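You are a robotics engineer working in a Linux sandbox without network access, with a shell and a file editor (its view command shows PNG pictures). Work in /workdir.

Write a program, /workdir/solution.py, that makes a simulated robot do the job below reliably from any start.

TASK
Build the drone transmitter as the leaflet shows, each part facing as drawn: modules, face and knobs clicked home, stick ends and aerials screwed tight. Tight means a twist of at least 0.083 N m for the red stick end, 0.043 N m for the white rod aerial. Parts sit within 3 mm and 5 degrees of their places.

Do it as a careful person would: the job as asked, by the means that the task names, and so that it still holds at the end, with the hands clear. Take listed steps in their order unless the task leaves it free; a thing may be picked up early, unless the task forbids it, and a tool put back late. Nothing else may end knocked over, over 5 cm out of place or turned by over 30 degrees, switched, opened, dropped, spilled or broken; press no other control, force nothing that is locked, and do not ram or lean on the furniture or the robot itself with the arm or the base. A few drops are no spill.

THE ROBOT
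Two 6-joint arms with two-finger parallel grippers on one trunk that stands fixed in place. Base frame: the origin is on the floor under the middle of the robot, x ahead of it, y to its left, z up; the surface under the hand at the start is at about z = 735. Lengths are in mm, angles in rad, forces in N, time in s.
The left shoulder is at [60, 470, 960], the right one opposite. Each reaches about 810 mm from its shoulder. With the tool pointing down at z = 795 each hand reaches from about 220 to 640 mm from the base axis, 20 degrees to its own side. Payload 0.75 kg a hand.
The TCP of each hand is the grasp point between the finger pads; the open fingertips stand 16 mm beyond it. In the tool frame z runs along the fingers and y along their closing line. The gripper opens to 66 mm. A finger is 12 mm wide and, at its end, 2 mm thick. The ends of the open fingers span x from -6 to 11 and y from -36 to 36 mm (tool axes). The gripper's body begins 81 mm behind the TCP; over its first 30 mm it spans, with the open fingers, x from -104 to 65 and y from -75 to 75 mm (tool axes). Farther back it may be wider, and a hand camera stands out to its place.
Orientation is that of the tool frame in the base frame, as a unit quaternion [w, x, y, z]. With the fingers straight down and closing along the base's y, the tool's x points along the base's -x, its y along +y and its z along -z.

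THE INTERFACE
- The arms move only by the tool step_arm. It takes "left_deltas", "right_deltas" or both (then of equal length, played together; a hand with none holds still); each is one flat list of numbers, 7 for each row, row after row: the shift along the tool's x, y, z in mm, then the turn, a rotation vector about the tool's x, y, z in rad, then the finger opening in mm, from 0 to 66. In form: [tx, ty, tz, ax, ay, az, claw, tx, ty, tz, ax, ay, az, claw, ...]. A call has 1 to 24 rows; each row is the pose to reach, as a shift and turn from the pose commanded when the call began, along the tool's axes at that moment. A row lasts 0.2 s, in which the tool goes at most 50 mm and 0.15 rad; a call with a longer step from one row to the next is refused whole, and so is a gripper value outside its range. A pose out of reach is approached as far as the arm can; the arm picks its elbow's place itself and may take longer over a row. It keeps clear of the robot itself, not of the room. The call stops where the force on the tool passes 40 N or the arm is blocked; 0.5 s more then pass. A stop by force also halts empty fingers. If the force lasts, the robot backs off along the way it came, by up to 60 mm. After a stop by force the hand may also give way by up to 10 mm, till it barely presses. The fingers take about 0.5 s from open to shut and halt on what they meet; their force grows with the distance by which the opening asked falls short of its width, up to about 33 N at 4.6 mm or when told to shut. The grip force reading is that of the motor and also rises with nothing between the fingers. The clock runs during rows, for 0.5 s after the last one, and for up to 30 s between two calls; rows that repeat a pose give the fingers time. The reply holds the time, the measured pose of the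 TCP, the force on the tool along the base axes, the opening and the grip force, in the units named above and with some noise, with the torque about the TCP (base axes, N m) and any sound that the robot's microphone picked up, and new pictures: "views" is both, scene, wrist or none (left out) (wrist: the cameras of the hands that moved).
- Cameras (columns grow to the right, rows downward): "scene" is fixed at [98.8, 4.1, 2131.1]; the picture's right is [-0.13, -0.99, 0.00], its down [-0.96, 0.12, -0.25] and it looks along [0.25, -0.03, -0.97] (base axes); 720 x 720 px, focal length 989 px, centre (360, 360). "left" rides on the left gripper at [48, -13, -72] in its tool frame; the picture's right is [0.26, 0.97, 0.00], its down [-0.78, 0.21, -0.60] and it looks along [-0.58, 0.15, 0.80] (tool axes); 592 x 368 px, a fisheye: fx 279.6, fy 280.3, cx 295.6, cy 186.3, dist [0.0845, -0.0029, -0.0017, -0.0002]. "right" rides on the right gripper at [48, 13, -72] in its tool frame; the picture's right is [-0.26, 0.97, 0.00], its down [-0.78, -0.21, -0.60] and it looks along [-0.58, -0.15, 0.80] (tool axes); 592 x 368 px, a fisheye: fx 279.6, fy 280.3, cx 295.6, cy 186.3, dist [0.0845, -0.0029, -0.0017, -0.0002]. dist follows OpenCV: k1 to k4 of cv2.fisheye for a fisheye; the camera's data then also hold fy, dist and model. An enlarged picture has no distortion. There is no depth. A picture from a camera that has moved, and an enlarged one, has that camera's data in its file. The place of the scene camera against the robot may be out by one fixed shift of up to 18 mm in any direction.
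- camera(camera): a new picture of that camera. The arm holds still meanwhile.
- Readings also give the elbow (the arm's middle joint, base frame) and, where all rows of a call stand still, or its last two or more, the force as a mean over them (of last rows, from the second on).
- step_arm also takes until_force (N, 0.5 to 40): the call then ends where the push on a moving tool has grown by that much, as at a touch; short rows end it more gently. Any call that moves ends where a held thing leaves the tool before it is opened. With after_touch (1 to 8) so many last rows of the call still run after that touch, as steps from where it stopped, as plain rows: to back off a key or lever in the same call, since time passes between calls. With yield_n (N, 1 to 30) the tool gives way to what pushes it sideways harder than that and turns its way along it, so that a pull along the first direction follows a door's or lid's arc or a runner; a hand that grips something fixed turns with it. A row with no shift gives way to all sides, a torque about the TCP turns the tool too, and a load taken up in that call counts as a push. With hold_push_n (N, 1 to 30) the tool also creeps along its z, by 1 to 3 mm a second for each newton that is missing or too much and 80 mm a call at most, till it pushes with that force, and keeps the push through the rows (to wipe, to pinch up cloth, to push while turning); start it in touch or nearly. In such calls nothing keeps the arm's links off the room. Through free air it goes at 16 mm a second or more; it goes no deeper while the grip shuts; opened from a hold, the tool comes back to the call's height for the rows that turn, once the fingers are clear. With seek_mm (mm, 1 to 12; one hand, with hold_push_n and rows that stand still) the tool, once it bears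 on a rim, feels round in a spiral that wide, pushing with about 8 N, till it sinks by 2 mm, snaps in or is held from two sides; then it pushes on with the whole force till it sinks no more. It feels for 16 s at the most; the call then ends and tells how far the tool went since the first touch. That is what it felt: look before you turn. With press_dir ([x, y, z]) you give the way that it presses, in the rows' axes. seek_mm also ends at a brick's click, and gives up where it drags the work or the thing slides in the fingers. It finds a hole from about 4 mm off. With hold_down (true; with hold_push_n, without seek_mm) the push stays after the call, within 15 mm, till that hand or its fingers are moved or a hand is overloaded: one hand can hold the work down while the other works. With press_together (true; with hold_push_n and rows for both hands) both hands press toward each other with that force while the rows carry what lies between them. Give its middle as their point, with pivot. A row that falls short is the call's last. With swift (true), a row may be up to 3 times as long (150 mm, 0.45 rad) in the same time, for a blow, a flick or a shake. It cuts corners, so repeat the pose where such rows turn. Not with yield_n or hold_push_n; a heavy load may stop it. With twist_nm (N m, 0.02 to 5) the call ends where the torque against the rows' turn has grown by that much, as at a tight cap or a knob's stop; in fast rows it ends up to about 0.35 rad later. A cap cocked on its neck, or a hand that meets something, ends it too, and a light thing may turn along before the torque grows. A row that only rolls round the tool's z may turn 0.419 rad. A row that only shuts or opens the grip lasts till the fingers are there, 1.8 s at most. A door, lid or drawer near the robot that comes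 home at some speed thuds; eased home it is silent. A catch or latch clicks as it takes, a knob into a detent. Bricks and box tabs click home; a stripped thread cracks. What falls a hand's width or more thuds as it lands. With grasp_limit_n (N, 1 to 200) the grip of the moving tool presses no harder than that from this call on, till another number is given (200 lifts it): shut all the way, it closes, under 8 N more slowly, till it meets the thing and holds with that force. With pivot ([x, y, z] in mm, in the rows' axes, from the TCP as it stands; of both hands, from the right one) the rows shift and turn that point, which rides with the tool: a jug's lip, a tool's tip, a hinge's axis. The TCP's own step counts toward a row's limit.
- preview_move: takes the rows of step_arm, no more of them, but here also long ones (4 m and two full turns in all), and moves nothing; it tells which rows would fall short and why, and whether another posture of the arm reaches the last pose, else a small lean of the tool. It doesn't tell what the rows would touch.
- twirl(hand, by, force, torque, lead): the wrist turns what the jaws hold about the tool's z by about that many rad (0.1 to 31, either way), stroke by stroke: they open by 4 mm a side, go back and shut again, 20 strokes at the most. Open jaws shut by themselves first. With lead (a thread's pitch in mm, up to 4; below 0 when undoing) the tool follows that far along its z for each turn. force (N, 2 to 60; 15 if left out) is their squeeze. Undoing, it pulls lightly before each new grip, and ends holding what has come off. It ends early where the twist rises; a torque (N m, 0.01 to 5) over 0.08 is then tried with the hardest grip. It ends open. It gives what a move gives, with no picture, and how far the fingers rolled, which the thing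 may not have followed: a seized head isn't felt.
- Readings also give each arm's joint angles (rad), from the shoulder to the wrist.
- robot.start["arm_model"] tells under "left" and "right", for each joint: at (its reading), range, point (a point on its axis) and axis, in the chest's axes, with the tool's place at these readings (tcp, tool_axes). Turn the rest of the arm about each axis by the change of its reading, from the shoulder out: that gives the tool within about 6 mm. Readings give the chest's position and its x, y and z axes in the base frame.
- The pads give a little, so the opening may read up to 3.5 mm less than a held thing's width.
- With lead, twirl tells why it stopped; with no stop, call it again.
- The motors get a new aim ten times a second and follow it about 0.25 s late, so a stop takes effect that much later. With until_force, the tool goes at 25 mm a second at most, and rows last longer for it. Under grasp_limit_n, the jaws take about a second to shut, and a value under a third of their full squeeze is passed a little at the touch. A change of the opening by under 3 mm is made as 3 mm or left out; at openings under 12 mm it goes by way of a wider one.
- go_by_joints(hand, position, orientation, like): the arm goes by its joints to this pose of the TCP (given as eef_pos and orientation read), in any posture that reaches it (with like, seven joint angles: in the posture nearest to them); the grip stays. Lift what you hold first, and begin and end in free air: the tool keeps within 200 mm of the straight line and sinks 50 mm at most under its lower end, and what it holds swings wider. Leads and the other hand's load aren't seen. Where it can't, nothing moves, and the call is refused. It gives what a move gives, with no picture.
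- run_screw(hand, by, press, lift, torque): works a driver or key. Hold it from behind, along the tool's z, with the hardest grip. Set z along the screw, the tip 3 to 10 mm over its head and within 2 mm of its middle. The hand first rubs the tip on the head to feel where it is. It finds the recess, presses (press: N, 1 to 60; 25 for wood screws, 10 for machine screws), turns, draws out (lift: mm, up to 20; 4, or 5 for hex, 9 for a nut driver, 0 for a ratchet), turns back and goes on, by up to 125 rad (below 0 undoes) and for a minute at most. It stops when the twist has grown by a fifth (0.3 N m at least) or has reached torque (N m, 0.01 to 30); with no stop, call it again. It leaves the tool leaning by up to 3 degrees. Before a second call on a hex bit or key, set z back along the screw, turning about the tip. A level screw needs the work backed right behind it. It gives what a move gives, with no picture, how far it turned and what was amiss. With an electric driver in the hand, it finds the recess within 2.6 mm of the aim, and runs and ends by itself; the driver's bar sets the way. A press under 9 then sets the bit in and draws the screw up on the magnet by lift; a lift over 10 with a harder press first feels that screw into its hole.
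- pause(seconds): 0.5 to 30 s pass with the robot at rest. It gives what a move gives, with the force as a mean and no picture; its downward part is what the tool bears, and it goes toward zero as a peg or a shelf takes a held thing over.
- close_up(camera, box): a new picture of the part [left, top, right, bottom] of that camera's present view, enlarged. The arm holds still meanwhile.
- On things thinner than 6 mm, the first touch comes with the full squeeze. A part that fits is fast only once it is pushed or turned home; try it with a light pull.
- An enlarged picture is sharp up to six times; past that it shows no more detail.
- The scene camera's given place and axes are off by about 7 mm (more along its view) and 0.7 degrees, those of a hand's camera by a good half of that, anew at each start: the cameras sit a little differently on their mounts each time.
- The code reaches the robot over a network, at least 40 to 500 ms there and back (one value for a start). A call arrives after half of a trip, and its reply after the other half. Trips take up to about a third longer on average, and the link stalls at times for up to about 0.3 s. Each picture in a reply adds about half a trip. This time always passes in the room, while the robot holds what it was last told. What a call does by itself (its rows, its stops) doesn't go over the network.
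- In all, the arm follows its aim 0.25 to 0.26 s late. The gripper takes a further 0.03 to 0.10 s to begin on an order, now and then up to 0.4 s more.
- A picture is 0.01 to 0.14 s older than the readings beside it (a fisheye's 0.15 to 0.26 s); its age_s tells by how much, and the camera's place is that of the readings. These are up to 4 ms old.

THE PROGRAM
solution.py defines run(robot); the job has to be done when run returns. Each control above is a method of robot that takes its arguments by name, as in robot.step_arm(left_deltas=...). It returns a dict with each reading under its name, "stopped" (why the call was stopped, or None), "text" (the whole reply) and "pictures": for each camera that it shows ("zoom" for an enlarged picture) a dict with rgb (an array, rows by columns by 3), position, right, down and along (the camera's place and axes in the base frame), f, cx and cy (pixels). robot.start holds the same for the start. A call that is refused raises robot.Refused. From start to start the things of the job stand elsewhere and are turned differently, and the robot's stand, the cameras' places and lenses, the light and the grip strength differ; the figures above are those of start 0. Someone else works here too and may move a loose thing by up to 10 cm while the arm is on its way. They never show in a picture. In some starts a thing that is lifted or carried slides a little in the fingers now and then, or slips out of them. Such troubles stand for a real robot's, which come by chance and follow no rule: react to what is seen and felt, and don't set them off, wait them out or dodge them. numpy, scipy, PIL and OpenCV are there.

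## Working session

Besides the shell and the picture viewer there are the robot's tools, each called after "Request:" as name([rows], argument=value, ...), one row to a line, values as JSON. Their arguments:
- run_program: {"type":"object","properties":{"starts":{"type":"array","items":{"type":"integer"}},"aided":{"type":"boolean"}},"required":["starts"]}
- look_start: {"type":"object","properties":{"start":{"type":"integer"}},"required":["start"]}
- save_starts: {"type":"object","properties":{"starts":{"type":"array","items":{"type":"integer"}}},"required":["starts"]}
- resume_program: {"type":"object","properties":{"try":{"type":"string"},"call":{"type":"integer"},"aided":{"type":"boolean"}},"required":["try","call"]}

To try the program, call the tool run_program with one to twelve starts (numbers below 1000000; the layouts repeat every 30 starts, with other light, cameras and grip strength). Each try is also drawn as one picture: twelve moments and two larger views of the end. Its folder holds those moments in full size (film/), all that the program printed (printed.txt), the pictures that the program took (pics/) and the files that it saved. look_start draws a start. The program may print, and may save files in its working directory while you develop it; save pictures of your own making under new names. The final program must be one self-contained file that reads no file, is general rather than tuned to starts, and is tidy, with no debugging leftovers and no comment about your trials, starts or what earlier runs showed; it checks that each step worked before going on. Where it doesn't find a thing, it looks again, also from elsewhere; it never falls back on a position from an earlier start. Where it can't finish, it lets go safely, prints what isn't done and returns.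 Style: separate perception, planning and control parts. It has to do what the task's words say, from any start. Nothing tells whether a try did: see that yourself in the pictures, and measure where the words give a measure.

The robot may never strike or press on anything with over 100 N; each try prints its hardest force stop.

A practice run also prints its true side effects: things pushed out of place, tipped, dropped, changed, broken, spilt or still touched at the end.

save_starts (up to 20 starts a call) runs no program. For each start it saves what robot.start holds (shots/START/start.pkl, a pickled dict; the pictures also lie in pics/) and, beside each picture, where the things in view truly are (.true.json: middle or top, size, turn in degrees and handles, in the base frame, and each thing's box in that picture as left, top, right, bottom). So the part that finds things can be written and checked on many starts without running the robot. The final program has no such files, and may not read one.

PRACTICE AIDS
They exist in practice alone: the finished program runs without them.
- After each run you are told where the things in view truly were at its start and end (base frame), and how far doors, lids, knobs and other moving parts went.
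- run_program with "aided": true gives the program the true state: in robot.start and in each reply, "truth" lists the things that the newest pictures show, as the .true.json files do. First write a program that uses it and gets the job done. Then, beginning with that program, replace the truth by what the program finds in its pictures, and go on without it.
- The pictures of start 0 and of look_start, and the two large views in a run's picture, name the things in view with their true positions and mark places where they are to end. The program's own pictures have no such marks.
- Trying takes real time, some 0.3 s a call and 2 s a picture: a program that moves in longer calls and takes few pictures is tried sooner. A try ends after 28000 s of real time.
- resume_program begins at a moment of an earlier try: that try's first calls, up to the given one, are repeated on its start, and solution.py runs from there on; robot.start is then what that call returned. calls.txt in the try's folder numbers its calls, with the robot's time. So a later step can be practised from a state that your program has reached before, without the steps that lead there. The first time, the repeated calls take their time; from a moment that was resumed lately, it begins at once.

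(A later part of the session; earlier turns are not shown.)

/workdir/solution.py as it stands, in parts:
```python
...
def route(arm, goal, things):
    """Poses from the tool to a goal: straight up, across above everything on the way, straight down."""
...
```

```bash
cd /workdir && cat src/60_plan.py src/80_job.py
```

```text
# =============================================================================
# Planning: room for the hand, postures, ways
# =============================================================================

TOOL_DOWN = np.diag([-1.0, 1.0, -1.0])
LONGEST_SPAN = 599.0
JOINT_MARGIN = np.array([0.1, 0.018, 0.1, 0.1, 0.1, 0.15])
MOST_LEAN = 55 * DEG
CARRY_HEIGHT = 66.0
STAND_X, STAND_HEIGHT = 165.0, 125.0  # how far ahead and how high above the table the robot's stand reaches
FINGER_ROOM = ((7, 2.5, 0.2), (4, 2.5, 0.8), (2, 2, 3.0), (0.4, 0.4, np.inf))
BODY_ROOM = ((36, 16, 0.3), (28, 11, 1.5), (21, 6, np.inf))


def hand_points():
    """Points all over the shut hand and its track as it comes in, and the side to which each moves as it opens."""
    body = join(box(30, 75, -170, -81, "finger"), box(14, 25, -150, -62, "finger").at(52),
                box(52, 30, -111, -83, "finger").at(-52), box(61, 30, -230, -111, "finger").at(-61),
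                box(40, 45, -230, -170, "finger")).surface(30)
    fine, coarse = FINGERS[1].surface(4), FINGERS[1].surface(12)
    track = [(x, 0, z) for x in (-1, 3, 8) for z in range(-40, 16, 10)]
    finger = np.r_[fine[fine[:, 2] > 4], coarse[coarse[:, 2] <= 4], track]
    return np.r_[finger, finger * (1, -1, 1), body], np.repeat([1, -1, 0], [len(finger), len(finger), len(body)])


HAND_POINTS, HAND_SIDES = hand_points()


def hand_at(tools, openings):
    """The hand's points for poses (n, 4, 4) of the tool and openings of the fingers."""
    points = HAND_POINTS + np.multiply.outer(np.outer(openings, HAND_SIDES) / 2, EY)
    return points @ tools[:, :3, :3].transpose(0, 2, 1) + tools[:, None, :3, 3]


class Terrain:
    """The height of some things and of the robot's stand around a cloud of points."""

    def __init__(self, things, points, cell=1.0):
        flat = points[..., :2].reshape(-1, 2)
        low, high = flat.min(0) - 40, flat.max(0) + 40
        self.cell = max((high - low).max() / 400, cell)
        self.cells = tuple(np.moveaxis(((points[..., :2] - low) / self.cell).astype(int), -1, 0))
        self.above = points[..., 2] - TABLE_Z
        self.heights = np.zeros(((high - low) / self.cell).astype(int) + 1, np.float32)
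        self.heights[:max(int((STAND_X - low[0]) / self.cell), 0)] = STAND_HEIGHT
        meshes = [thing.mesh for thing in things
                  if (np.abs(2 * thing.middle[:2] - low - high) < high - low + 230).all()]
        quads = np.concatenate([mesh.quads[mesh.normals[:, 2] > 0.01] for mesh in meshes] + [np.zeros((0, 4, 3))])
        tops = quads[..., 2].max(1) - TABLE_Z
        corners = np.round(8 * ((quads[..., :2] - low) / self.cell - 0.5))[..., ::-1].astype(np.int32)
        for k in np.argsort(tops):
            cv2.fillConvexPoly(self.heights, np.ascontiguousarray(corners[k]), float(tops[k]), shift=3)

    def under(self, margin):
        """The greatest height within a margin beside each point."""
        size = 2 * round(margin / self.cell) + 1
        return cv2.dilate(self.heights, cv2.getStructuringElement(cv2.MORPH_ELLIPSE, (size, size)))[self.cells]

    def cost(self, steps):
        """For each row of points, the summed costs of the steps (margin beside, margin above, cost) it breaks."""
        total = 0.0
        for beside, above, cost in steps:
            heights = self.under(beside)
            total = total + np.where(((heights > 0) & (self.above < heights + above)).any(-1), cost, 0)
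        return total


def crowding(points, things, gripped=None):
    """A cost for each row of hand's points: inf where it hits something, 0 with ample room."""
    if len(points) == 0:
        return np.zeros(0)
    body = np.resize(HAND_SIDES == 0, points.shape[1])
    return (Terrain([thing for thing in things if thing is not gripped], points[:, ~body]).cost(FINGER_ROOM)
            + Terrain(things, points[:, body], 4.0).cost(BODY_ROOM))


def lean_of(tools):
    return np.arccos(np.clip(-tools[..., 2, 2], -1, 1))


def alike(poses, T):
    """Which poses (..., 4, 4) differ little from a given one."""
    turned = (poses[..., :3, :3] * T[:3, :3]).sum((-1, -2)) < 1 + 2 * np.cos(25 * DEG)
    return ~turned & (norm(poses[..., :3, 3] - T[:3, 3]) < 25)


def strain(arm, tools):
    """How awkward the arm's posture is at true poses (..., 4, 4) of its tool; inf out of reach."""
    q = arm.calibration.true_joints(tools)
    chain = arm.chain
    span = np.sqrt(chain.upper ** 2 + chain.fore ** 2 + 2 * chain.upper * chain.fore * np.cos(q[..., 2] - chain.crook))
    allowed = ((q > chain.low + JOINT_MARGIN) & (q < chain.high - JOINT_MARGIN)).all(-1)
    allowed &= (span < LONGEST_SPAN) & (span > 200) & (np.abs(q[..., 3]) < 1.5) & (q[..., 4] > 0.25)
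    cost = (np.maximum(span - 540, 0) / 35) ** 2 + (np.maximum(280 - span, 0) / 60) ** 2
    cost += (np.maximum(0.75 - q[..., 4], 0) / 0.25) ** 2
    cost += (np.maximum(q[..., 1] - chain.high[1] + 0.15, 0) / 0.08) ** 2
    cost += 2.5 * sum(alike(tools, failed) for failed in arm.failures)
    return np.where(allowed, cost + 0.3 * q[..., 3] ** 2 + (q[..., 5] / 2.8) ** 4, np.inf)


def viewpoint(arm, target, distance, facing=None):
    """A pose of the tool from which its camera sees a point from above, clear of the fingers, or None.

    facing is the level direction from the camera's side of the hand to the fingers, if it matters.
    """
    outward = np.arctan2(*(target - arm.chain.shoulder)[1::-1])
    yaws = outward + np.arange(-150, 151, 30) * DEG if facing is None else facing + np.arange(-20, 21, 20) * DEG
    sight = unit([-0.26, -0.07 * np.sign(arm.mount[1, 3]), 0.96])
    tools, costs = [], []
    for yaw, lean in itertools.product(yaws, np.arange(-10, 51, 5) * DEG):
        R = rot(heading(outward - np.pi / 2) * lean) @ rot(EZ * yaw) @ TOOL_DOWN
        tools.append(pose(target - R @ (distance * sight + arm.mount[:3, 3]), R))
        costs.append((np.arccos(-(R @ sight)[2]) / (25 * DEG)) ** 2 + 0.3 * norm(rotvec(R @ arm.tool[:3, :3].T)))
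    costs = costs + strain(arm, np.array(tools))
    return tools[np.argmin(costs)] if np.isfinite(costs.min()) else None


def backed(tool, height):
    """The tool drawn back along its fingers until it is so much higher."""
    moved = tool.copy()
    moved[..., :3, 3] += tool[..., :3, 2] * height / tool[..., 2:3, 2]
    return moved


def route(arm, goal, things):
    """Poses from the tool to a goal: straight up, across above everything on the way, straight down."""
    first, last = arm.calibration.true_joints(np.array([arm.tool, goal]))
    count = 2 + int(max(norm(goal[:3, 3] - arm.tool[:3, 3]) / 30, np.abs(last - first).max() / 0.2))
    tools = np.array([arm.calibration.true_tool(q) for q in np.linspace(first, last, count)])
    points = hand_at(tools, np.full(count, max(arm.gap, arm.opening)))
    if arm.load:
        points = np.concatenate([points, [apply(T @ arm.grasp, arm.load.kind.skin) for T in tools]], 1)
    floor = np.maximum(Terrain(things, points, 5.0).under(28) + 16, CARRY_HEIGHT)
    lifts = np.maximum((TABLE_Z + floor - points[..., 2]).max(1), 0)
    lifts = np.max([np.roll(np.pad(lifts, 2), k)[2:-2] for k in range(-2, 3)], 0)
    return [shifted(T, EZ * lift) for T, lift in zip(tools, lifts)] + [goal]


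# =============================================================================
# The job
# =============================================================================

STATIONS = [(460, 120), (370, 0), (320, 160), (320, 380), (460, 380), (600, 380), (600, 120)]
STEPS = [(kind, seat) for kind in LEAFLET_ORDER for seat in kind.seats]
MOST_MOVES, MOST_SETBACKS = 30, 8  # for each step
EASY_FIT = 4.5  # a part that costs more to fit from where it lies is first brought nearer


class Stuck(Exception):
    """The job cannot go on."""


class Job:
    """Finds the parts, brings the base within the right arm's easy reach, and fits them in the leaflet's order."""

    def __init__(self, robot):
        self.scene = Scene()
        self.fitter, self.helper = self.workers = [Worker(robot, side, self.scene) for side in ("right", "left")]
        self.ferried = set()
        self.site = None  # where the base was found to stand well
        self.done = 0  # how many of the steps are finished

    def use(self, worker):
        """Gets the other arm out of the way."""
        for other in self.workers:
            if other is not worker:
                other.park()
        return worker

    def bring_camera(self, worker, point, distance, facing=None):
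        """Brings an empty hand's camera over a place on the table; False if the arm cannot get a view of it."""
        goal = viewpoint(worker, np.array([*point[:2], TABLE_Z]), distance, facing)
        if goal is not None:
            worker.opening = FULL_GAP
            self.use(worker).travel(goal)
        return goal is not None

    def rummage_at(self, worker, point, facing=None):
        """Looks for the lacking parts around a place where they need not lie flat on the table."""
        if self.bring_camera(worker, point, 300, facing):
            worker.scan(any_rest=True, least_support=GOOD_SUPPORT)
            for kind in self.scene.lacking():
                if kind in LEAFLET_ORDER and self.scene.all_of(self.scene.assembly):
                    worker.rummage(kind, np.array([*point[:2], TABLE_Z]))

    def nearest_to(self, point):
        return self.fitter if point[1] < 0 else self.helper

    def survey(self):
        """Finds the cameras' true places on the hands, and looks over the whole table."""
        for worker in self.workers:
            worker.park()
        for worker in self.workers:
            side = np.sign(worker.chain.shoulder[1])
            if worker is self.helper:
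                worker.calibration.share_stand(self.fitter.calibration)
            for x, y in STATIONS:
                if self.bring_camera(worker, (x, side * y), 350, 0.0) and worker.find_mount():
                    break
            log('mount', (x, y) == STATIONS[0], difference(worker.mount, worker.stated_mount))  # DEV
            for x, y in STATIONS:
                if self.bring_camera(worker, (x, side * y), 350, 0.0):
                    worker.scan()
        log('lacking', [kind.name for kind in self.scene.lacking()])  # DEV

    def search(self):
        """Looks for the unknown things: where something was glimpsed, then all over, from changing places."""
        scene = self.scene
        for attempt in range(3):
            if attempt and AERIAL in scene.lacking():
                scene.things = scene.besides(*scene.rack())
            looks = [(self.nearest_to(point), point, 400) for point in scene.leads()]
            for worker in sorted(self.workers, key=lambda worker: worker.parked):
                side = np.sign(worker.chain.shoulder[1])
                here = [] if worker.parked else [worker.tool[:3, 3]]
                stations = [np.array([x + 45 * attempt, side * (y + 60 * attempt - 60)]) for x, y in STATIONS]
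                stations.sort(key=lambda point: norm(point - worker.tool[:2, 3]))
                looks += [(worker, point, 330 - 30 * attempt) for point in here + stations]
            for worker, point, distance in looks:
                if not scene.lacking():
                    return
                if self.bring_camera(worker, point, distance):
                    worker.scan(any_rest=True)
            for point in [thing.middle for thing in scene.things if thing.kind.radius > 60] + scene.leads():
                if scene.lacking():
                    self.rummage_at(self.nearest_to(point), point, (0.0, 1.3, -1.3)[attempt])
        if scene.lacking():
            raise Stuck(f"the {scene.lacking()[0].name} cannot be found")

    def carry_out(self, move):
        """Takes a thing to another place on the table."""
        worker = self.use(move.arm)
        worker.take(move.thing, move.hold)
        if move.thing is self.scene.base:
            worker.drag(move.goal)
        else:
            worker.lift()
            worker.leave(move.goal)
            self.ferried.add(move.thing)

    def place_base(self):
        """One move toward having the base at a good site for the steps that are left; True once it is."""
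        base, seats = self.scene.base, np.array([seat for _, seat in STEPS[self.done:]])
        too_far = norm((base.T @ seats[0])[:2, 3] - self.fitter.chain.shoulder[:2]) > FARTHEST_SEAT
        if too_far or self.site is None or norm(base.T[:3, 3] - self.site) > 25:
            move = plan_site(self.workers, self.fitter, seats, self.scene)
            if move:
                self.carry_out(move)
                return False
            self.site = base.T[:3, 3]
        return True

    def fit_part(self, kind, seat):
        """One move toward having a part in a seat; True once it is."""
        scene, fitter = self.scene, self.fitter
        things = sorted(scene.all_of(kind), key=lambda thing: (
            not scene.astray(thing), not thing.upright, norm(thing.middle - fitter.chain.shoulder)))
        for thing in things:
            move = plan_fitting(fitter, thing, seat, scene)
            if move and (move.cost < EASY_FIT or thing in self.ferried):
                self.use(fitter).take(thing, move.hold)
                fitter.lift()
                fitter.insert(move.goal)
                fitter.secure(thing, move.goal)
                return True
            if scene.astray(thing):
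                break
        move = plan_handover(self.workers, fitter, things[0], seat, scene)
        if move is None:
            scene.nooks.append(things[0].middle)
            scene.forget(things[0])
            self.site = None
            raise Setback(f"the {kind.name} cannot be taken")
        self.carry_out(move)
        return False

    def recover(self):
        """After a setback: puts down what a hand still holds, and looks at the place again."""
        for worker in self.workers:
            if not worker.parked:
                spot = apply(worker.tool, PINCH)
                worker.put_down()
                self.rummage_at(worker, spot)

    def persist(self, step, *arguments):
        """Repeats a step until it is done, with everything found and the base at a good site."""
        setbacks, shaken = 0, False
        for _ in range(MOST_MOVES):
            try:
                if shaken:
                    self.recover()
                shaken = False
                self.search()
                checkpoint(self)  # DEV
                if self.place_base() and step(*arguments):
                    return
            except Setback as setback:
                log('SETBACK', setback)  # DEV
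                setbacks, shaken = setbacks + 1, True
                if setbacks == MOST_SETBACKS:
                    raise
        raise Stuck("one step takes too many moves")

    def build(self):
        self.survey()
        for kind, seat in STEPS[self.done:]:
            self.persist(self.fit_part, kind, seat)
            if kind.thread:
                self.persist(self.fitter.tighten, kind, seat)
            self.done += 1

    def stand_clear(self):
        """Puts down what a hand holds and takes both hands away from the work."""
        for worker in sorted(self.workers, key=lambda worker: worker.parked):
            with suppress(Setback, worker.robot.Refused):
                worker.put_down()
            with suppress(Setback, worker.robot.Refused):
                worker.park()


def run(robot):
    job = Job(robot)
    try:
        job.build()
        print("The transmitter is built.")
    except (Stuck, Setback, robot.Refused) as reason:
        print(f"Stopped: {reason}. Not done:", ", ".join(kind.name for kind, _ in STEPS[job.done:]))
    job.stand_clear()
```

```bash
cd /workdir && cat src/75_worker.py
```

```text
# =============================================================================
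# Control: looking for things, taking them, leaving them, fitting them
# =============================================================================

EMPTY_GAP = 1.0  # fingers that shut farther hold nothing
SPIN_LIMIT, LAST_STROKE = 2.7, 0.55
TWIST_MARGIN, FIRM_READINGS = 0.045, 3  # a part is tight once so many readings pass its twist by this much (N m)


class Setback(Exception):
    """A step did not go as planned; the job looks again and plans anew."""


class Worker(Arm):
    """An arm that handles the things of a scene."""

    def __init__(self, robot, side, scene):
        super().__init__(robot, side)
        self.scene = scene
        self.parked = False
        self.taken_from, self.held_gap = None, 0.0
        self.unturned = 0.0  # how far the part that was last started on a thread has yet to turn

    def look(self, points=None, margin=12):
        view = super().look(points, margin)
        view.mat_map = self.scene.mat
        return view

    def go(self, poses, pace=1.0):
        done = self.glide(poses, pace)
        self.check_load()
        if not done:
            raise Setback("the arm was stopped")

    def travel(self, goal):
        self.parked = False
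        self.go(route(self, goal, self.scene.besides(self.load)))
        self.fix_aim()

    def straight(self, goal, pace=0.35):
        step = difference(goal, self.tool)
        count = 1 + int(norm(step[:3]) / 12)
        self.go([nudged(self.tool, step * k / count) for k in range(1, count + 1)], pace)

    def park(self):
        if not self.parked:
            self.travel(pose(self.chain.shoulder + (300, 0, 60), TOOL_DOWN))
        self.parked = True

    @property
    def slipped(self):
        return self.load is not None and self.gap < max(self.held_gap - 2.5, EMPTY_GAP)

    def check_load(self):
        """Gives up a load that has slipped, unless the shutting fingers have caught it again by its top."""
        if not self.slipped:
            return
        thing, T = self.load, self.tool @ self.grasp
        if self.gap < EMPTY_GAP:
            self.load, self.opening = None, FULL_GAP
            self.scene.forget(thing)
        else:
            fall = apply(T, thing.kind.hull)[:, 2].max() - apply(self.tool, PINCH)[2] - 4
            self.grasp, self.held_gap = inverse(self.tool) @ shifted(T, -EZ * max(fall, 0)), self.gap
            self.measure_load(self.look(apply(self.tool @ self.grasp, thing.kind.hull), 30), 4.0)
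        raise Setback(f"the {thing.kind.name} slipped")

    def scan(self, any_rest=False, least_support=FAIR_SUPPORT):
        """Brings the scene up to date with what can be seen from here."""
        scene, view = self.scene, self.look()
        if not view.located:
            return
        scene.note_mat(view)
        for thing in scene.things:
            if thing is not self.load and has_gone(view, thing):
                log('gone', thing.kind.name)  # DEV
                scene.forget(thing)
        tried = []
        while True:
            blobs = [blob for blob in find_blobs(view, scene.things) if scene.expected(blob.middle, any_rest)
                     and all(norm(blob.middle - point) > 3 for point in tried)]
            blob = max(blobs, key=lambda blob: (blob.whole, blob.area), default=None)
            if blob is None or not blob.whole:
                scene.glimpses += blobs
                return
            tried.append(blob.middle)
            zoom = self.look(blob.corners, 8)
            if zoom.inside(zoom.project(blob.corners), -25).all():
                kinds, others = scene.expected(blob.middle, any_rest), scene.around(blob.middle, 90)
                thing = identify(zoom, blob, kinds, others, any_rest, least_support)
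                log('blob', blob.middle, int(blob.area), thing and (thing.kind.name, thing.middle, yaw_of(thing.T) / DEG), level=1)  # DEV
                if thing:
                    scene.add(thing)
                else:
                    scene.glimpses.append(blob)

    def rummage(self, kind, point):
        """Looks for a part on and against the things around a point; a view from aside has to bear a find out."""
        view, others = self.look(), self.scene.around(point, 200)
        finds = [find_astray(self.look(spot + SQUARE * (kind.size + 12), 4), kind, spot, others)
                 for spot in suspects(view, kind, point, others)]
        log('rummage', kind.name, [int(100 * merit) for merit, _ in finds])  # DEV
        keep('suspects', view, kind, Estimate(pose(point), None), Estimate(None, None), others)  # DEV
        finds = [(support, thing) for support, thing in finds if thing and not self.scene.accounts_for(thing)]
        for _, thing in sorted(finds, key=lambda find: -find[0])[:2]:
            aside = viewpoint(self, thing.middle + 100 * unit(self.tool[:3, 1] * (1, 1, 0)), 170 + kind.size)
            if aside is not None and kind in self.scene.lacking():
                self.travel(aside)
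                self.look()
                keep('rummage', view, kind, Estimate(pose(point), None), Estimate(thing.T, None), others)  # DEV
                _, thing = fit_astray(self.look(apply(thing.T, kind.hull), 20), kind, [thing.T], view.T[:3, 3], others)
                log('rummage', thing and (thing.middle, thing.T[2, :3]))  # DEV
                if thing and not self.scene.accounts_for(thing):
                    keep('rummage', view, kind, Estimate(pose(point), None), Estimate(thing.T, None), others)  # DEV
                    self.scene.add(thing)

    def locate(self, thing, shift):
        self.measure(thing, self.look(apply(thing.T, thing.kind.hull), 8 + 4 * shift), shift)

    def measure(self, thing, view, shift):
        """Measures where a thing stands, if that is within some mm of where it should."""
        scene, others = self.scene, self.scene.around(thing.middle, 60, thing)
        if thing.kind is scene.assembly:
            T = refind_base(view, thing, others, shift)
        else:
            T = refind(view, thing, others, shift, scene.astray(thing))
        thing.kind is scene.assembly or log('  locate', thing.kind.name, T is not None and difference(T, thing.T), level=1)  # DEV
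        if T is None:
            scene.forget(thing)
            raise Setback(f"the {thing.kind.name} is not where it was")
        thing.T = T

    def take(self, thing, hold):
        """Grips a thing where it lies; a hold that goes wrong is shunned from then on."""
        log('take', self.side, thing.kind.name, thing.middle, 'lean %.0f' % (lean_of(thing.T @ hold.tools) / DEG), 'cost %.1f' % hold.costs)  # DEV
        self.failures.append(thing.T @ hold.tools)
        self.reach_for(thing, hold)
        self.grip(0, grasp_limit_n=200)
        log('  gap %.1f of %.1f' % (self.gap, hold.widths), self.miss(thing.T @ hold.tools, PINCH), level=1)  # DEV
        if not -4.5 < self.gap - hold.widths < 2.5:
            self.grip(hold.openings)
            self.withdraw()
            raise Setback(f"the {thing.kind.name} was not gripped well")
        self.failures.pop()
        self.load, self.taken_from, self.held_gap = thing, thing.T, self.gap
        self.grasp = squared(inverse(self.tool) @ thing.T, hold.tools)

    def reach_for(self, thing, hold):
        """Brings the open fingers around a thing, measuring its place twice on the way."""
        planned = thing.T

        def tool(height=0.0):
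            return backed(thing.T @ hold.tools, height)

        self.opening = hold.openings
        self.travel(tool(CARRY_HEIGHT))
        self.look()
        self.locate(thing, 3.0)
        if norm(rotvec(thing.T @ inverse(planned))) > 0.25 or norm(thing.T[:3, 3] - planned[:3, 3]) > 15:
            raise Setback(f"the {thing.kind.name} lies otherwise")
        self.straight(tool(clearance(thing, tool(), hold.openings)))
        self.look()
        self.locate(thing, 1.5)
        if norm(rotvec(thing.T @ inverse(planned))) > 0.4:
            raise Setback(f"the {thing.kind.name} lies otherwise")
        self.settle(tool(clearance(thing, tool(), hold.openings)), across=1.0, upright=3, turn=2 * DEG, yaw=2 * DEG)
        self.straight(tool(1.0))
        self.settle(tool(), across=0.7, upright=1.0, turn=1.2 * DEG, yaw=1.5 * DEG)
        log('  at grip', self.miss(tool(), PINCH), level=1)  # DEV
        if norm(self.miss(tool(), PINCH)[:3]) > 4:
            self.withdraw()
            raise Setback(f"the fingers do not get around the {thing.kind.name}")
        if hold.widths in thing.kind.shallow:
            self.press(tool(), PINCH, 1.5)

    def lift(self):
        self.straight(shifted(self.tool, EZ * 12))
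        self.straight(shifted(self.tool, EZ * 25), 0.6)
        self.measure_load(self.look(apply(self.tool @ self.grasp, self.load.kind.hull), 20), 2.0)

    def measure_load(self, view, slack):
        """Measures how the load sits in the fingers."""
        kind = self.load.kind
        prior = in_fingers(self.tool, self.grasp, kind, slack)
        others = self.scene.around(self.load.middle, 60, self.load)
        found = wary_fit(view, kind.mesh, prior, others)
        grasp = inverse(self.tool) @ found.T
        log('  load support %.2f' % found.support, difference(grasp, self.grasp), level=1)  # DEV
        keep('load', view, kind, prior, found, others)  # DEV
        if found.support > 0.25:
            self.grasp, self.load.T = grasp, found.T

    def let_go(self):
        self.relax()
        self.load.T, self.load = self.tool @ self.grasp, None
        self.grip(self.held_gap + RELEASE_ROOM + 2)

    def withdraw(self):
        self.straight(backed(self.tool, 20))
        self.straight(backed(self.tool, CARRY_HEIGHT - 20), 0.8)

    def leave(self, goal):
        """Puts the load down at a pose on the table; if that goes wrong, the pose is shunned from then on."""
        thing = self.load
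        log('leave', thing.kind.name, goal[:3, 3], goal[2, 2])  # DEV
        self.failures.append(goal @ inverse(self.grasp))
        self.travel(shifted(goal, EZ * CARRY_HEIGHT) @ inverse(self.grasp))
        self.scan()
        if on_map(self.scene.room(self.scene.besides(thing)), apply(goal, thing.kind.hull)).min() == 0:
            raise Setback(f"there is no room for the {thing.kind.name}")
        self.straight(shifted(goal, EZ * 10) @ inverse(self.grasp), 0.6)
        self.look()
        self.measure_load(self.look(apply(self.load.T, thing.kind.hull), 20), 2.0)
        tool = goal @ inverse(self.grasp)
        self.settle(shifted(tool, EZ * 6), self.foot, across=2.0, turn=1.5 * DEG, yaw=4 * DEG)
        if self.press(tool, self.foot, 4) > 7.5:
            raise Setback(f"the {thing.kind.name} does not come down on the table")
        self.failures.pop()
        self.let_go()
        self.withdraw()
        thing.T = laid_flat(thing.T, goal)
        self.look()
        self.locate(thing, 2.0)

    def put_down(self):
        """Gets rid of the load, if there is one."""
        if self.load and self.load.kind is self.scene.assembly:
            self.let_go()
            self.withdraw()
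        elif self.load:
            self.leave(plan_put_down(self, self.scene))

    def drag(self, site):
        """Slides the gripped base over the table to a site."""
        scene, start = self.scene, self.scene.base.T
        log('drag', start[:3, 3], site[:3, 3])  # DEV
        count = 2 + int(norm(site[:3, 3] - start[:3, 3]) / 20)
        self.go([shifted(slide(start, site, k / count), EZ * 3) @ inverse(self.grasp) for k in range(count + 1)], 0.4)
        self.press(site @ inverse(self.grasp), PINCH, 3, np.inf)
        self.let_go()
        self.withdraw()
        scene.base.T = laid_flat(scene.base.T, site)
        self.look()
        self.locate(scene.base, 6.0)

    def align(self, seat, height):
        """Brings the load so high above a seat, watching both."""
        scene, kind = self.scene, self.load.kind
        yaw = max(0.6 / kind.radius, 0.4 * DEG) if kind.period else 4 * DEG

        def tool():
            return shifted(scene.base.T @ seat, EZ * height) @ inverse(self.grasp)

        for _ in range(6):
            self.settle(tool(), self.foot, yaw=min(yaw, 1.5 * DEG))
            view = self.look(np.r_[apply(self.tool @ self.grasp, kind.hull), apply(scene.base.T @ seat, kind.hull)], 45)
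            self.measure_load(view, 1.0)
            self.measure(scene.base, view, 1.2)
            miss = self.miss(tool(), self.foot)
            log('  align', miss, level=1)  # DEV
            if norm(miss[:2]) < 0.8 and abs(miss[2]) < 2 and norm(miss[3:5]) < 1.8 * DEG and abs(miss[5]) < 1.3 * yaw:
                break

    def insert(self, seat):
        """Sets the load into a seat of the base, presses it home or starts it on its thread, and lets go."""
        base, kind = self.scene.base, self.load.kind
        log('insert', kind.name, seat[:3, 3])  # DEV

        def tool(height):
            return shifted(base.T @ seat, EZ * height) @ inverse(self.grasp)

        def enters():
            height = self.press(tool(0), self.foot, 6, gate - 2.5, lambda: self.slipped)
            return self.slipped or height < max(3.6, 2.2 + kind.thread * THREAD_LEAD)

        self.travel(tool(kind.gates[-1] + 45))
        self.look()
        self.locate(base, 3.0)
        self.clicked = False
        for gate in kind.gates:
            self.straight(tool(gate + 5), 0.5)
            self.look()
            self.align(seat, gate + 3)
        for _ in range(3):
            if enters():
                break
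            log('  WIGGLE')  # DEV
            self.wiggle()
            if enters():
                break
            log('  AGAIN')  # DEV
            self.straight(tool(gate + 5))
            self.look()
            self.align(seat, gate + 3)
        else:
            self.failures.append(self.taken_from @ inverse(self.grasp))
            raise Setback(f"the {kind.name} does not go in")
        if kind.clicks and not (self.clicked or self.slipped):
            self.press(tool(0), self.foot, 22, np.inf, lambda: self.clicked)
        self.unturned = kind.thread
        if kind.thread and not self.slipped:
            self.stroke(kind)
        self.let_go()
        self.withdraw()

    def secure(self, thing, seat):
        """Makes sure that a part which was set into a seat sits there and, if it is to, has clicked home."""
        kind = thing.kind
        for pushes in itertools.count():
            if not self.sits(thing, seat):
                self.hover(seat, kind.mesh.high[2] + 60, FULL_GAP)
                if not self.sits(thing, seat):
                    raise Setback(f"the {kind.name} does not sit in its place")
            if self.clicked or not kind.clicks:
                break
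            if pushes == 2:
                raise Setback(f"the {kind.name} does not click home")
            self.push_home(kind, seat)
        self.scene.join_to_base(thing, seat)

    def sits(self, thing, seat):
        """Measures where a part is that should be in a seat, or at the top of its thread; True if it is there."""
        base, kind = self.scene.base, thing.kind
        seat = shifted(seat, EZ * self.unturned * THREAD_LEAD)
        thing.T = base.T @ seat
        self.look()
        view = self.look(apply(thing.T, kind.hull), 50)
        self.measure(base, view, 1.5)
        prior = within(base.T @ seat, [1, 1, 2.5], [0.02, 0.02, 0.02 * bool(kind.period)])
        found = wary_fit(view, kind.mesh, prior, [base.mesh])
        thing.T, miss = found.T, difference(found.T, prior.T)
        keep('inspect', view, kind, prior, found, [base.mesh])  # DEV
        log('inspect', kind.name, 'support 0 %.2f' % found.support, miss, 'clicked', self.clicked)  # DEV
        astray = norm(miss[:2]) > 2.5 or miss[2] > 5 or norm(miss[3:]) > 4.5 * DEG
        return self.clicked or (found.support > 0.25 and (kind.thread > 0 or not astray))

    def hover(self, spot, height, opening):
        """Brings the upright hand over a spot in the base's frame; returns the tool's pose with its tips there."""
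        base = self.scene.base
        upright = np.array([flat_pose(0, 0, FINGERTIP, k * 15 * DEG) @ pose(rotation=TOOL_DOWN) for k in range(24)])
        tools = base.T @ spot @ upright
        costs = strain(self, tools) + crowding(hand_at(tools, np.full(24, opening)), self.scene.besides(base))
        tool = spot @ upright[costs.argmin()]
        self.opening = opening
        self.travel(backed(base.T @ tool, height))
        self.look()
        self.locate(base, 3.0)
        return tool

    def push_home(self, kind, seat):
        """Presses a part with the fingertips until it clicks."""
        base, tips = self.scene.base, np.array([3.2, 0, FINGERTIP])
        log('push home', kind.name)  # DEV
        tool = self.hover(seat @ pose((*kind.grips[0][0][:2], kind.mesh.high[2])), 45, 8) @ pose(-tips * EX)
        self.straight(backed(base.T @ tool, 8))
        self.look()
        self.locate(base, 1.5)
        self.settle(backed(base.T @ tool, 6), across=1.0, turn=1.5 * DEG, yaw=10 * DEG)
        self.press(base.T @ tool, tips, 28, 4, lambda: self.clicked)
        self.relax()
        self.withdraw()

    def stroke(self, kind):
        """Turns the gripped part down its thread: as far as the wrist goes, but only in small steps near the end.

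        Returns how many of these steps met more than the twist that the part needs.
        """
        spin, firm = self.q[5], 0
        if self.unturned > LAST_STROKE:
            self.roll(min(spin + self.unturned - 0.15, SPIN_LIMIT), 5)
        else:
            for angle in np.linspace(0, LAST_STROKE, 7)[1:]:
                self.roll(spin + angle, 5)
                firm += self.twist > kind.twist + TWIST_MARGIN
                log('  twist %.2f' % self.twist, level=1)  # DEV
                if firm == FIRM_READINGS:
                    break
        self.unturned -= self.q[5] - spin
        return firm

    def tighten(self, kind, seat):
        """Screws a part down its thread, with a new grip for each stroke; True once it withstands its twist."""
        base, ((_, _, height), _, width, _) = self.scene.base, kind.grips[0]
        spot = seat @ pose(EZ * (height + PINCH[2] - FINGERTIP))

        def tool():
            upright = base.T @ spot @ pose(EZ * (FINGERTIP + max(self.unturned, 0) * THREAD_LEAD), TOOL_DOWN)
            spun = upright @ flat_pose(0, 0, 0, self.q[5] - self.calibration.joints(upright)[5])
            return spun @ pose(-PINCH * EX * (self.unturned <= LAST_STROKE))  # the last strokes need the pads' middle

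        self.hover(spot, kind.mesh.high[2] - height + 30, width + 14)
        self.straight(backed(tool(), 3))
        firm = 0
        for _ in range(20):
            self.roll(-SPIN_LIMIT if self.unturned > LAST_STROKE else min(self.q[5], SPIN_LIMIT - 1))
            self.look()
            self.locate(base, 2.0)
            self.settle(tool(), PINCH * EZ, across=0.7, upright=1.2, turn=1.2 * DEG, yaw=np.inf)
            self.grip(0, grasp_limit_n=kind.squeeze)
            gripped = self.gap > width - 3
            if gripped:
                firm += self.stroke(kind)
            log('  stroke left %.2f firm %d' % (self.unturned, firm), 'gap', self.gap, self.miss(tool(), PINCH * EZ)[:3])  # DEV
            self.relax()
            self.grip(width + 9)
            if firm >= FIRM_READINGS or not gripped:
                break
        self.withdraw()
        return firm >= FIRM_READINGS
```

```bash
cd /workdir && W=170 dev/lg 056_start200 1 1225 1400 | head -70
```

```text
1227   locate stick end [2.4 0.9 -0.3 | -0.0 -0.0 0.2]
1227 CHECKPOINT t 1990 cpu 62
1227 take right face [468.2 47.4 750.6] lean 30 cost 1.6
1231   locate face [-0.4 0.8 0.7 | 0.1 -0.0 0.1]
1234   locate face [-0.2 0.2 0.2 | 0.0 -0.1 0.0]
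1238   at grip [0.7 0.1 0.8 | -0.2 0.1 -0.4]
1239   gap 23.0 of 23.6 [1.1 0.2 0.8 | -0.2 -0.1 -0.3]
1242   load support 0.78 [0.6 0.0 0.1 | 0.3 -0.1 0.1]
1242 leave face [522.5 -137.5 735.0] 1.00
1248   load support 0.75 [0.1 -0.0 0.0 | 0.0 0.0 -0.0]
1252   press f 0 height 6.7 miss [-0.9 -0.2 -6.7 | 0.1 0.2 -0.1] F [1.5 2.0 -1.7] gap 23.00 wait 1
1253   press f 0 height 6.9 miss [-0.1 1.1 -6.9 | 0.3 0.1 0.2] F [-2.4 -3.5 -1.3] gap 23.00 wait 2
1254   press f 0 height 5.0 miss [0.2 1.1 -5.0 | 0.3 -0.0 0.4] F [-5.6 -4.0 2.3] gap 23.00 wait 0
1255   press f 0 height 5.0 miss [0.0 0.3 -5.0 | 0.2 -0.0 0.2] F [2.0 1.9 -2.5] gap 23.00 wait 1
1256   press f 0 height 5.5 miss [-1.8 0.0 -5.5 | -0.0 0.6 0.4] F [-0.4 0.2 1.0] gap 23.00 wait 0
1257   press f 2 height 3.6 miss [1.6 -0.2 -3.6 | -0.1 -0.3 0.4] F [-0.9 -0.7 -1.5] gap 23.00 wait 1
1258   press f 2 height 3.7 miss [1.3 -0.6 -3.7 | -0.1 -0.3 0.3] F [1.5 3.2 -1.8] gap 23.00 wait 2
1259   press f 2 height 0.3 miss [1.3 0.1 -0.3 | -0.0 -0.2 0.4] F [-2.2 -1.1 2.9] gap 23.00 wait 0
1260   press f 1 height 1.2 miss [0.1 0.3 -1.2 | 0.2 0.0 -0.1] F [0.6 0.5 -1.1] gap 23.00 wait 1
1261   press f 1 height -0.0 miss [-0.1 -0.3 0.0 | 0.0 0.1 0.1] F [-1.5 -1.1 3.4] gap 23.00 wait 0
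1262   press f 2 height 0.0 miss [-0.4 -0.4 -0.0 | -0.0 0.2 0.0] F [-6.9 -6.4 6.8] gap 23.00 wait 0
1263   press f 4 height -0.0 miss [-0.6 -0.4 0.0 | 0.1 0.2 0.0] F [-2.3 -2.7 8.7] gap 23.00 wait 0
1264   press f 4 height -0.1 miss [-0.6 -0.4 0.1 | 0.0 0.3 0.1] F [-2.9 -1.8 8.5] gap 23.00 wait 0
1270   locate face [0.4 0.2 -0.1 | 0.0 -0.0 -0.0]
1270 CHECKPOINT t 2055 cpu 64
1270 take right face [523.4 -136.8 751.3] lean 0 cost 0.5
1274   locate face [-0.1 0.0 0.1 | 0.0 0.0 -0.0]
1277   locate face [0.2 -0.1 -0.1 | 0.0 0.0 -0.0]
1279   at grip [0.2 0.6 -0.4 | 0.1 -0.1 0.0]
1280   gap 23.0 of 23.6 [0.1 0.6 -0.1 | 0.1 -0.1 -0.1]
1283   load support 0.76 [0.4 0.0 0.3 | -0.1 0.1 -0.1]
1283 insert face [0.0 0.0 20.0]
1288   base support 0.65 [-0.1 -0.1 1.5 | -0.3 0.1 0.1]
1292   load support 0.66 [0.1 0.0 -0.0 | 0.1 -0.0 0.1]
1292   base support 0.62 [0.2 0.2 0.5 | 0.1 0.1 -0.0]
1292   align [-0.2 -0.4 1.7 | 0.3 0.5 -0.2]
1299   load support 0.65 [0.0 -0.0 -0.0 | -0.0 -0.1 0.0]
1299   base support 0.73 [-0.0 -0.0 0.3 | 0.0 0.0 -0.0]
1299   align [0.4 -0.2 -1.3 | 0.4 -0.1 -0.2]
1300   press f 0 height 8.5 miss [-0.9 0.2 -8.5 | 0.5 0.1 -0.1] F [-4.2 -0.9 1.5] gap 23.00 wait 0
1301   press f -0 height 8.5 miss [-1.0 0.1 -8.5 | 0.5 0.2 -0.1] F [0.2 0.1 -2.4] gap 23.00 wait 1
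1302   press f -0 height 8.8 miss [-1.2 -0.0 -8.8 | 0.5 0.2 -0.1] F [-3.3 -0.6 -1.9] gap 23.00 wait 2
1303   press f -0 height 6.3 miss [-0.5 -0.4 -6.3 | 0.4 -0.1 -0.0] F [-4.0 -0.6 1.8] gap 23.00 wait 0
1304   press f -1 height 4.3 miss [-1.3 -0.3 -4.3 | 0.4 0.0 -0.0] F [-4.9 -0.8 1.5] gap 23.00 wait 0
1305   press f -1 height 4.2 miss [-1.6 -0.3 -4.2 | 0.3 0.1 -0.1] F [2.0 1.4 -1.8] gap 23.00 wait 1
1306   press f -1 height 4.3 miss [-1.3 -0.2 -4.3 | 0.4 0.1 -0.1] F [3.1 -0.1 -1.4] gap 23.00 wait 2
1307   press f -1 height 3.8 miss [-1.7 -0.7 -3.8 | 0.2 0.2 -0.1] F [-0.8 0.4 3.1] gap 23.00 wait 0
1308   press f 1 height 3.4 miss [-2.2 -1.4 -3.4 | 0.2 0.4 -0.5] F [-3.3 -0.8 6.9] gap 23.00 wait 0
1309   press f 2 height 3.2 miss [-2.3 -1.6 -3.2 | 0.1 0.3 -0.5] F [-5.5 -1.5 8.6] gap 23.00 wait 0
1310   press f 4 height 2.7 miss [-2.9 -1.7 -2.7 | 0.1 0.5 -0.8] F [-5.6 0.0 12.3] gap 23.00 wait 0
1311   press f 6 height 2.6 miss [-3.0 -1.8 -2.6 | 0.0 0.5 -0.7] F [-5.5 -1.2 13.8] gap 23.00 wait 0
1312   press f 6 height 2.5 miss [-3.2 -1.8 -2.5 | 0.0 0.5 -0.7] F [-6.0 -1.6 14.6] gap 23.00 wait 0
1313   press f 0 height 2.5 miss [-3.4 -1.9 -2.5 | -0.0 0.6 -0.8] F [-5.5 -1.7 10.0] gap 23.00 wait 0
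1314   press f 2 height 2.9 miss [-3.7 -1.8 -2.9 | -0.0 0.6 -0.9] F [-7.3 -0.3 10.2] gap 23.00 wait 0
1315   press f 4 height 2.4 miss [-4.5 -1.8 -2.4 | -0.1 0.8 -1.1] F [-2.9 -0.5 14.6] gap 23.40 wait 0
1316   press f 8 height 2.0 miss [-5.6 -1.8 -2.0 | -0.1 1.1 -1.0] F [-2.6 -1.1 16.5] gap 23.40 wait 0
1317   press f 12 height 1.5 miss [-6.9 -1.7 -1.5 | -0.2 1.4 -1.1] F [-1.5 -1.4 22.5] gap 23.40 wait 0
1318   press f 15 height 1.0 miss [-7.6 -1.6 -1.0 | -0.2 1.7 -0.9] F [-7.3 -1.7 26.8] gap 23.40 wait 0
1319   press f 19 height -0.2 miss [-8.1 -1.3 0.2 | -0.2 1.9 -1.0] F [-10.0 -1.5 27.8] gap 23.80 wait 0
1320   press f 21 height -1.0 miss [-8.4 -1.2 1.0 | -0.2 2.0 -0.8] F [-1.8 -0.1 30.1] gap 23.80 wait 0
1321   press f 22 height -1.6 miss [-8.6 -0.6 1.6 | -0.1 2.2 -0.8] F [-1.3 -0.9 35.3] gap 23.80 wait 0
1322   press f 22 height -1.8 miss [-8.7 -0.5 1.8 | -0.1 2.2 -0.7] F [-3.1 -0.4 37.1] gap 23.80 wait 0
1328   base support 0.60 [0.7 0.1 -0.8 | 0.0 0.0 0.1]
1328 inspect face support 0 0.72 [3.4 2.4 4.3 | 1.5 2.0 0.2] clicked False
1333   base support 0.65 [-0.0 0.2 -0.2 | 0.1 -0.4 0.3]
1335   base support 0.57 [0.1 0.0 -0.2 | -0.0 -0.2 -0.0]
1335 inspect face support 0 0.69 [3.7 2.4 4.5 | 1.4 2.5 0.0] clicked False
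1335 SETBACK the face does not sit in its place
1338 CHECKPOINT t 2159 cpu 67
1338 take right face [518.7 -357.1 776.1] lean 3 cost 0.0
```

```bash
cd /workdir && python3 dev/build.py && wc -l solution.py && grep -n "STOP_AT\|RESUME" solution.py | head -5
```

```text
2912 lines {}
2912 solution.py
```

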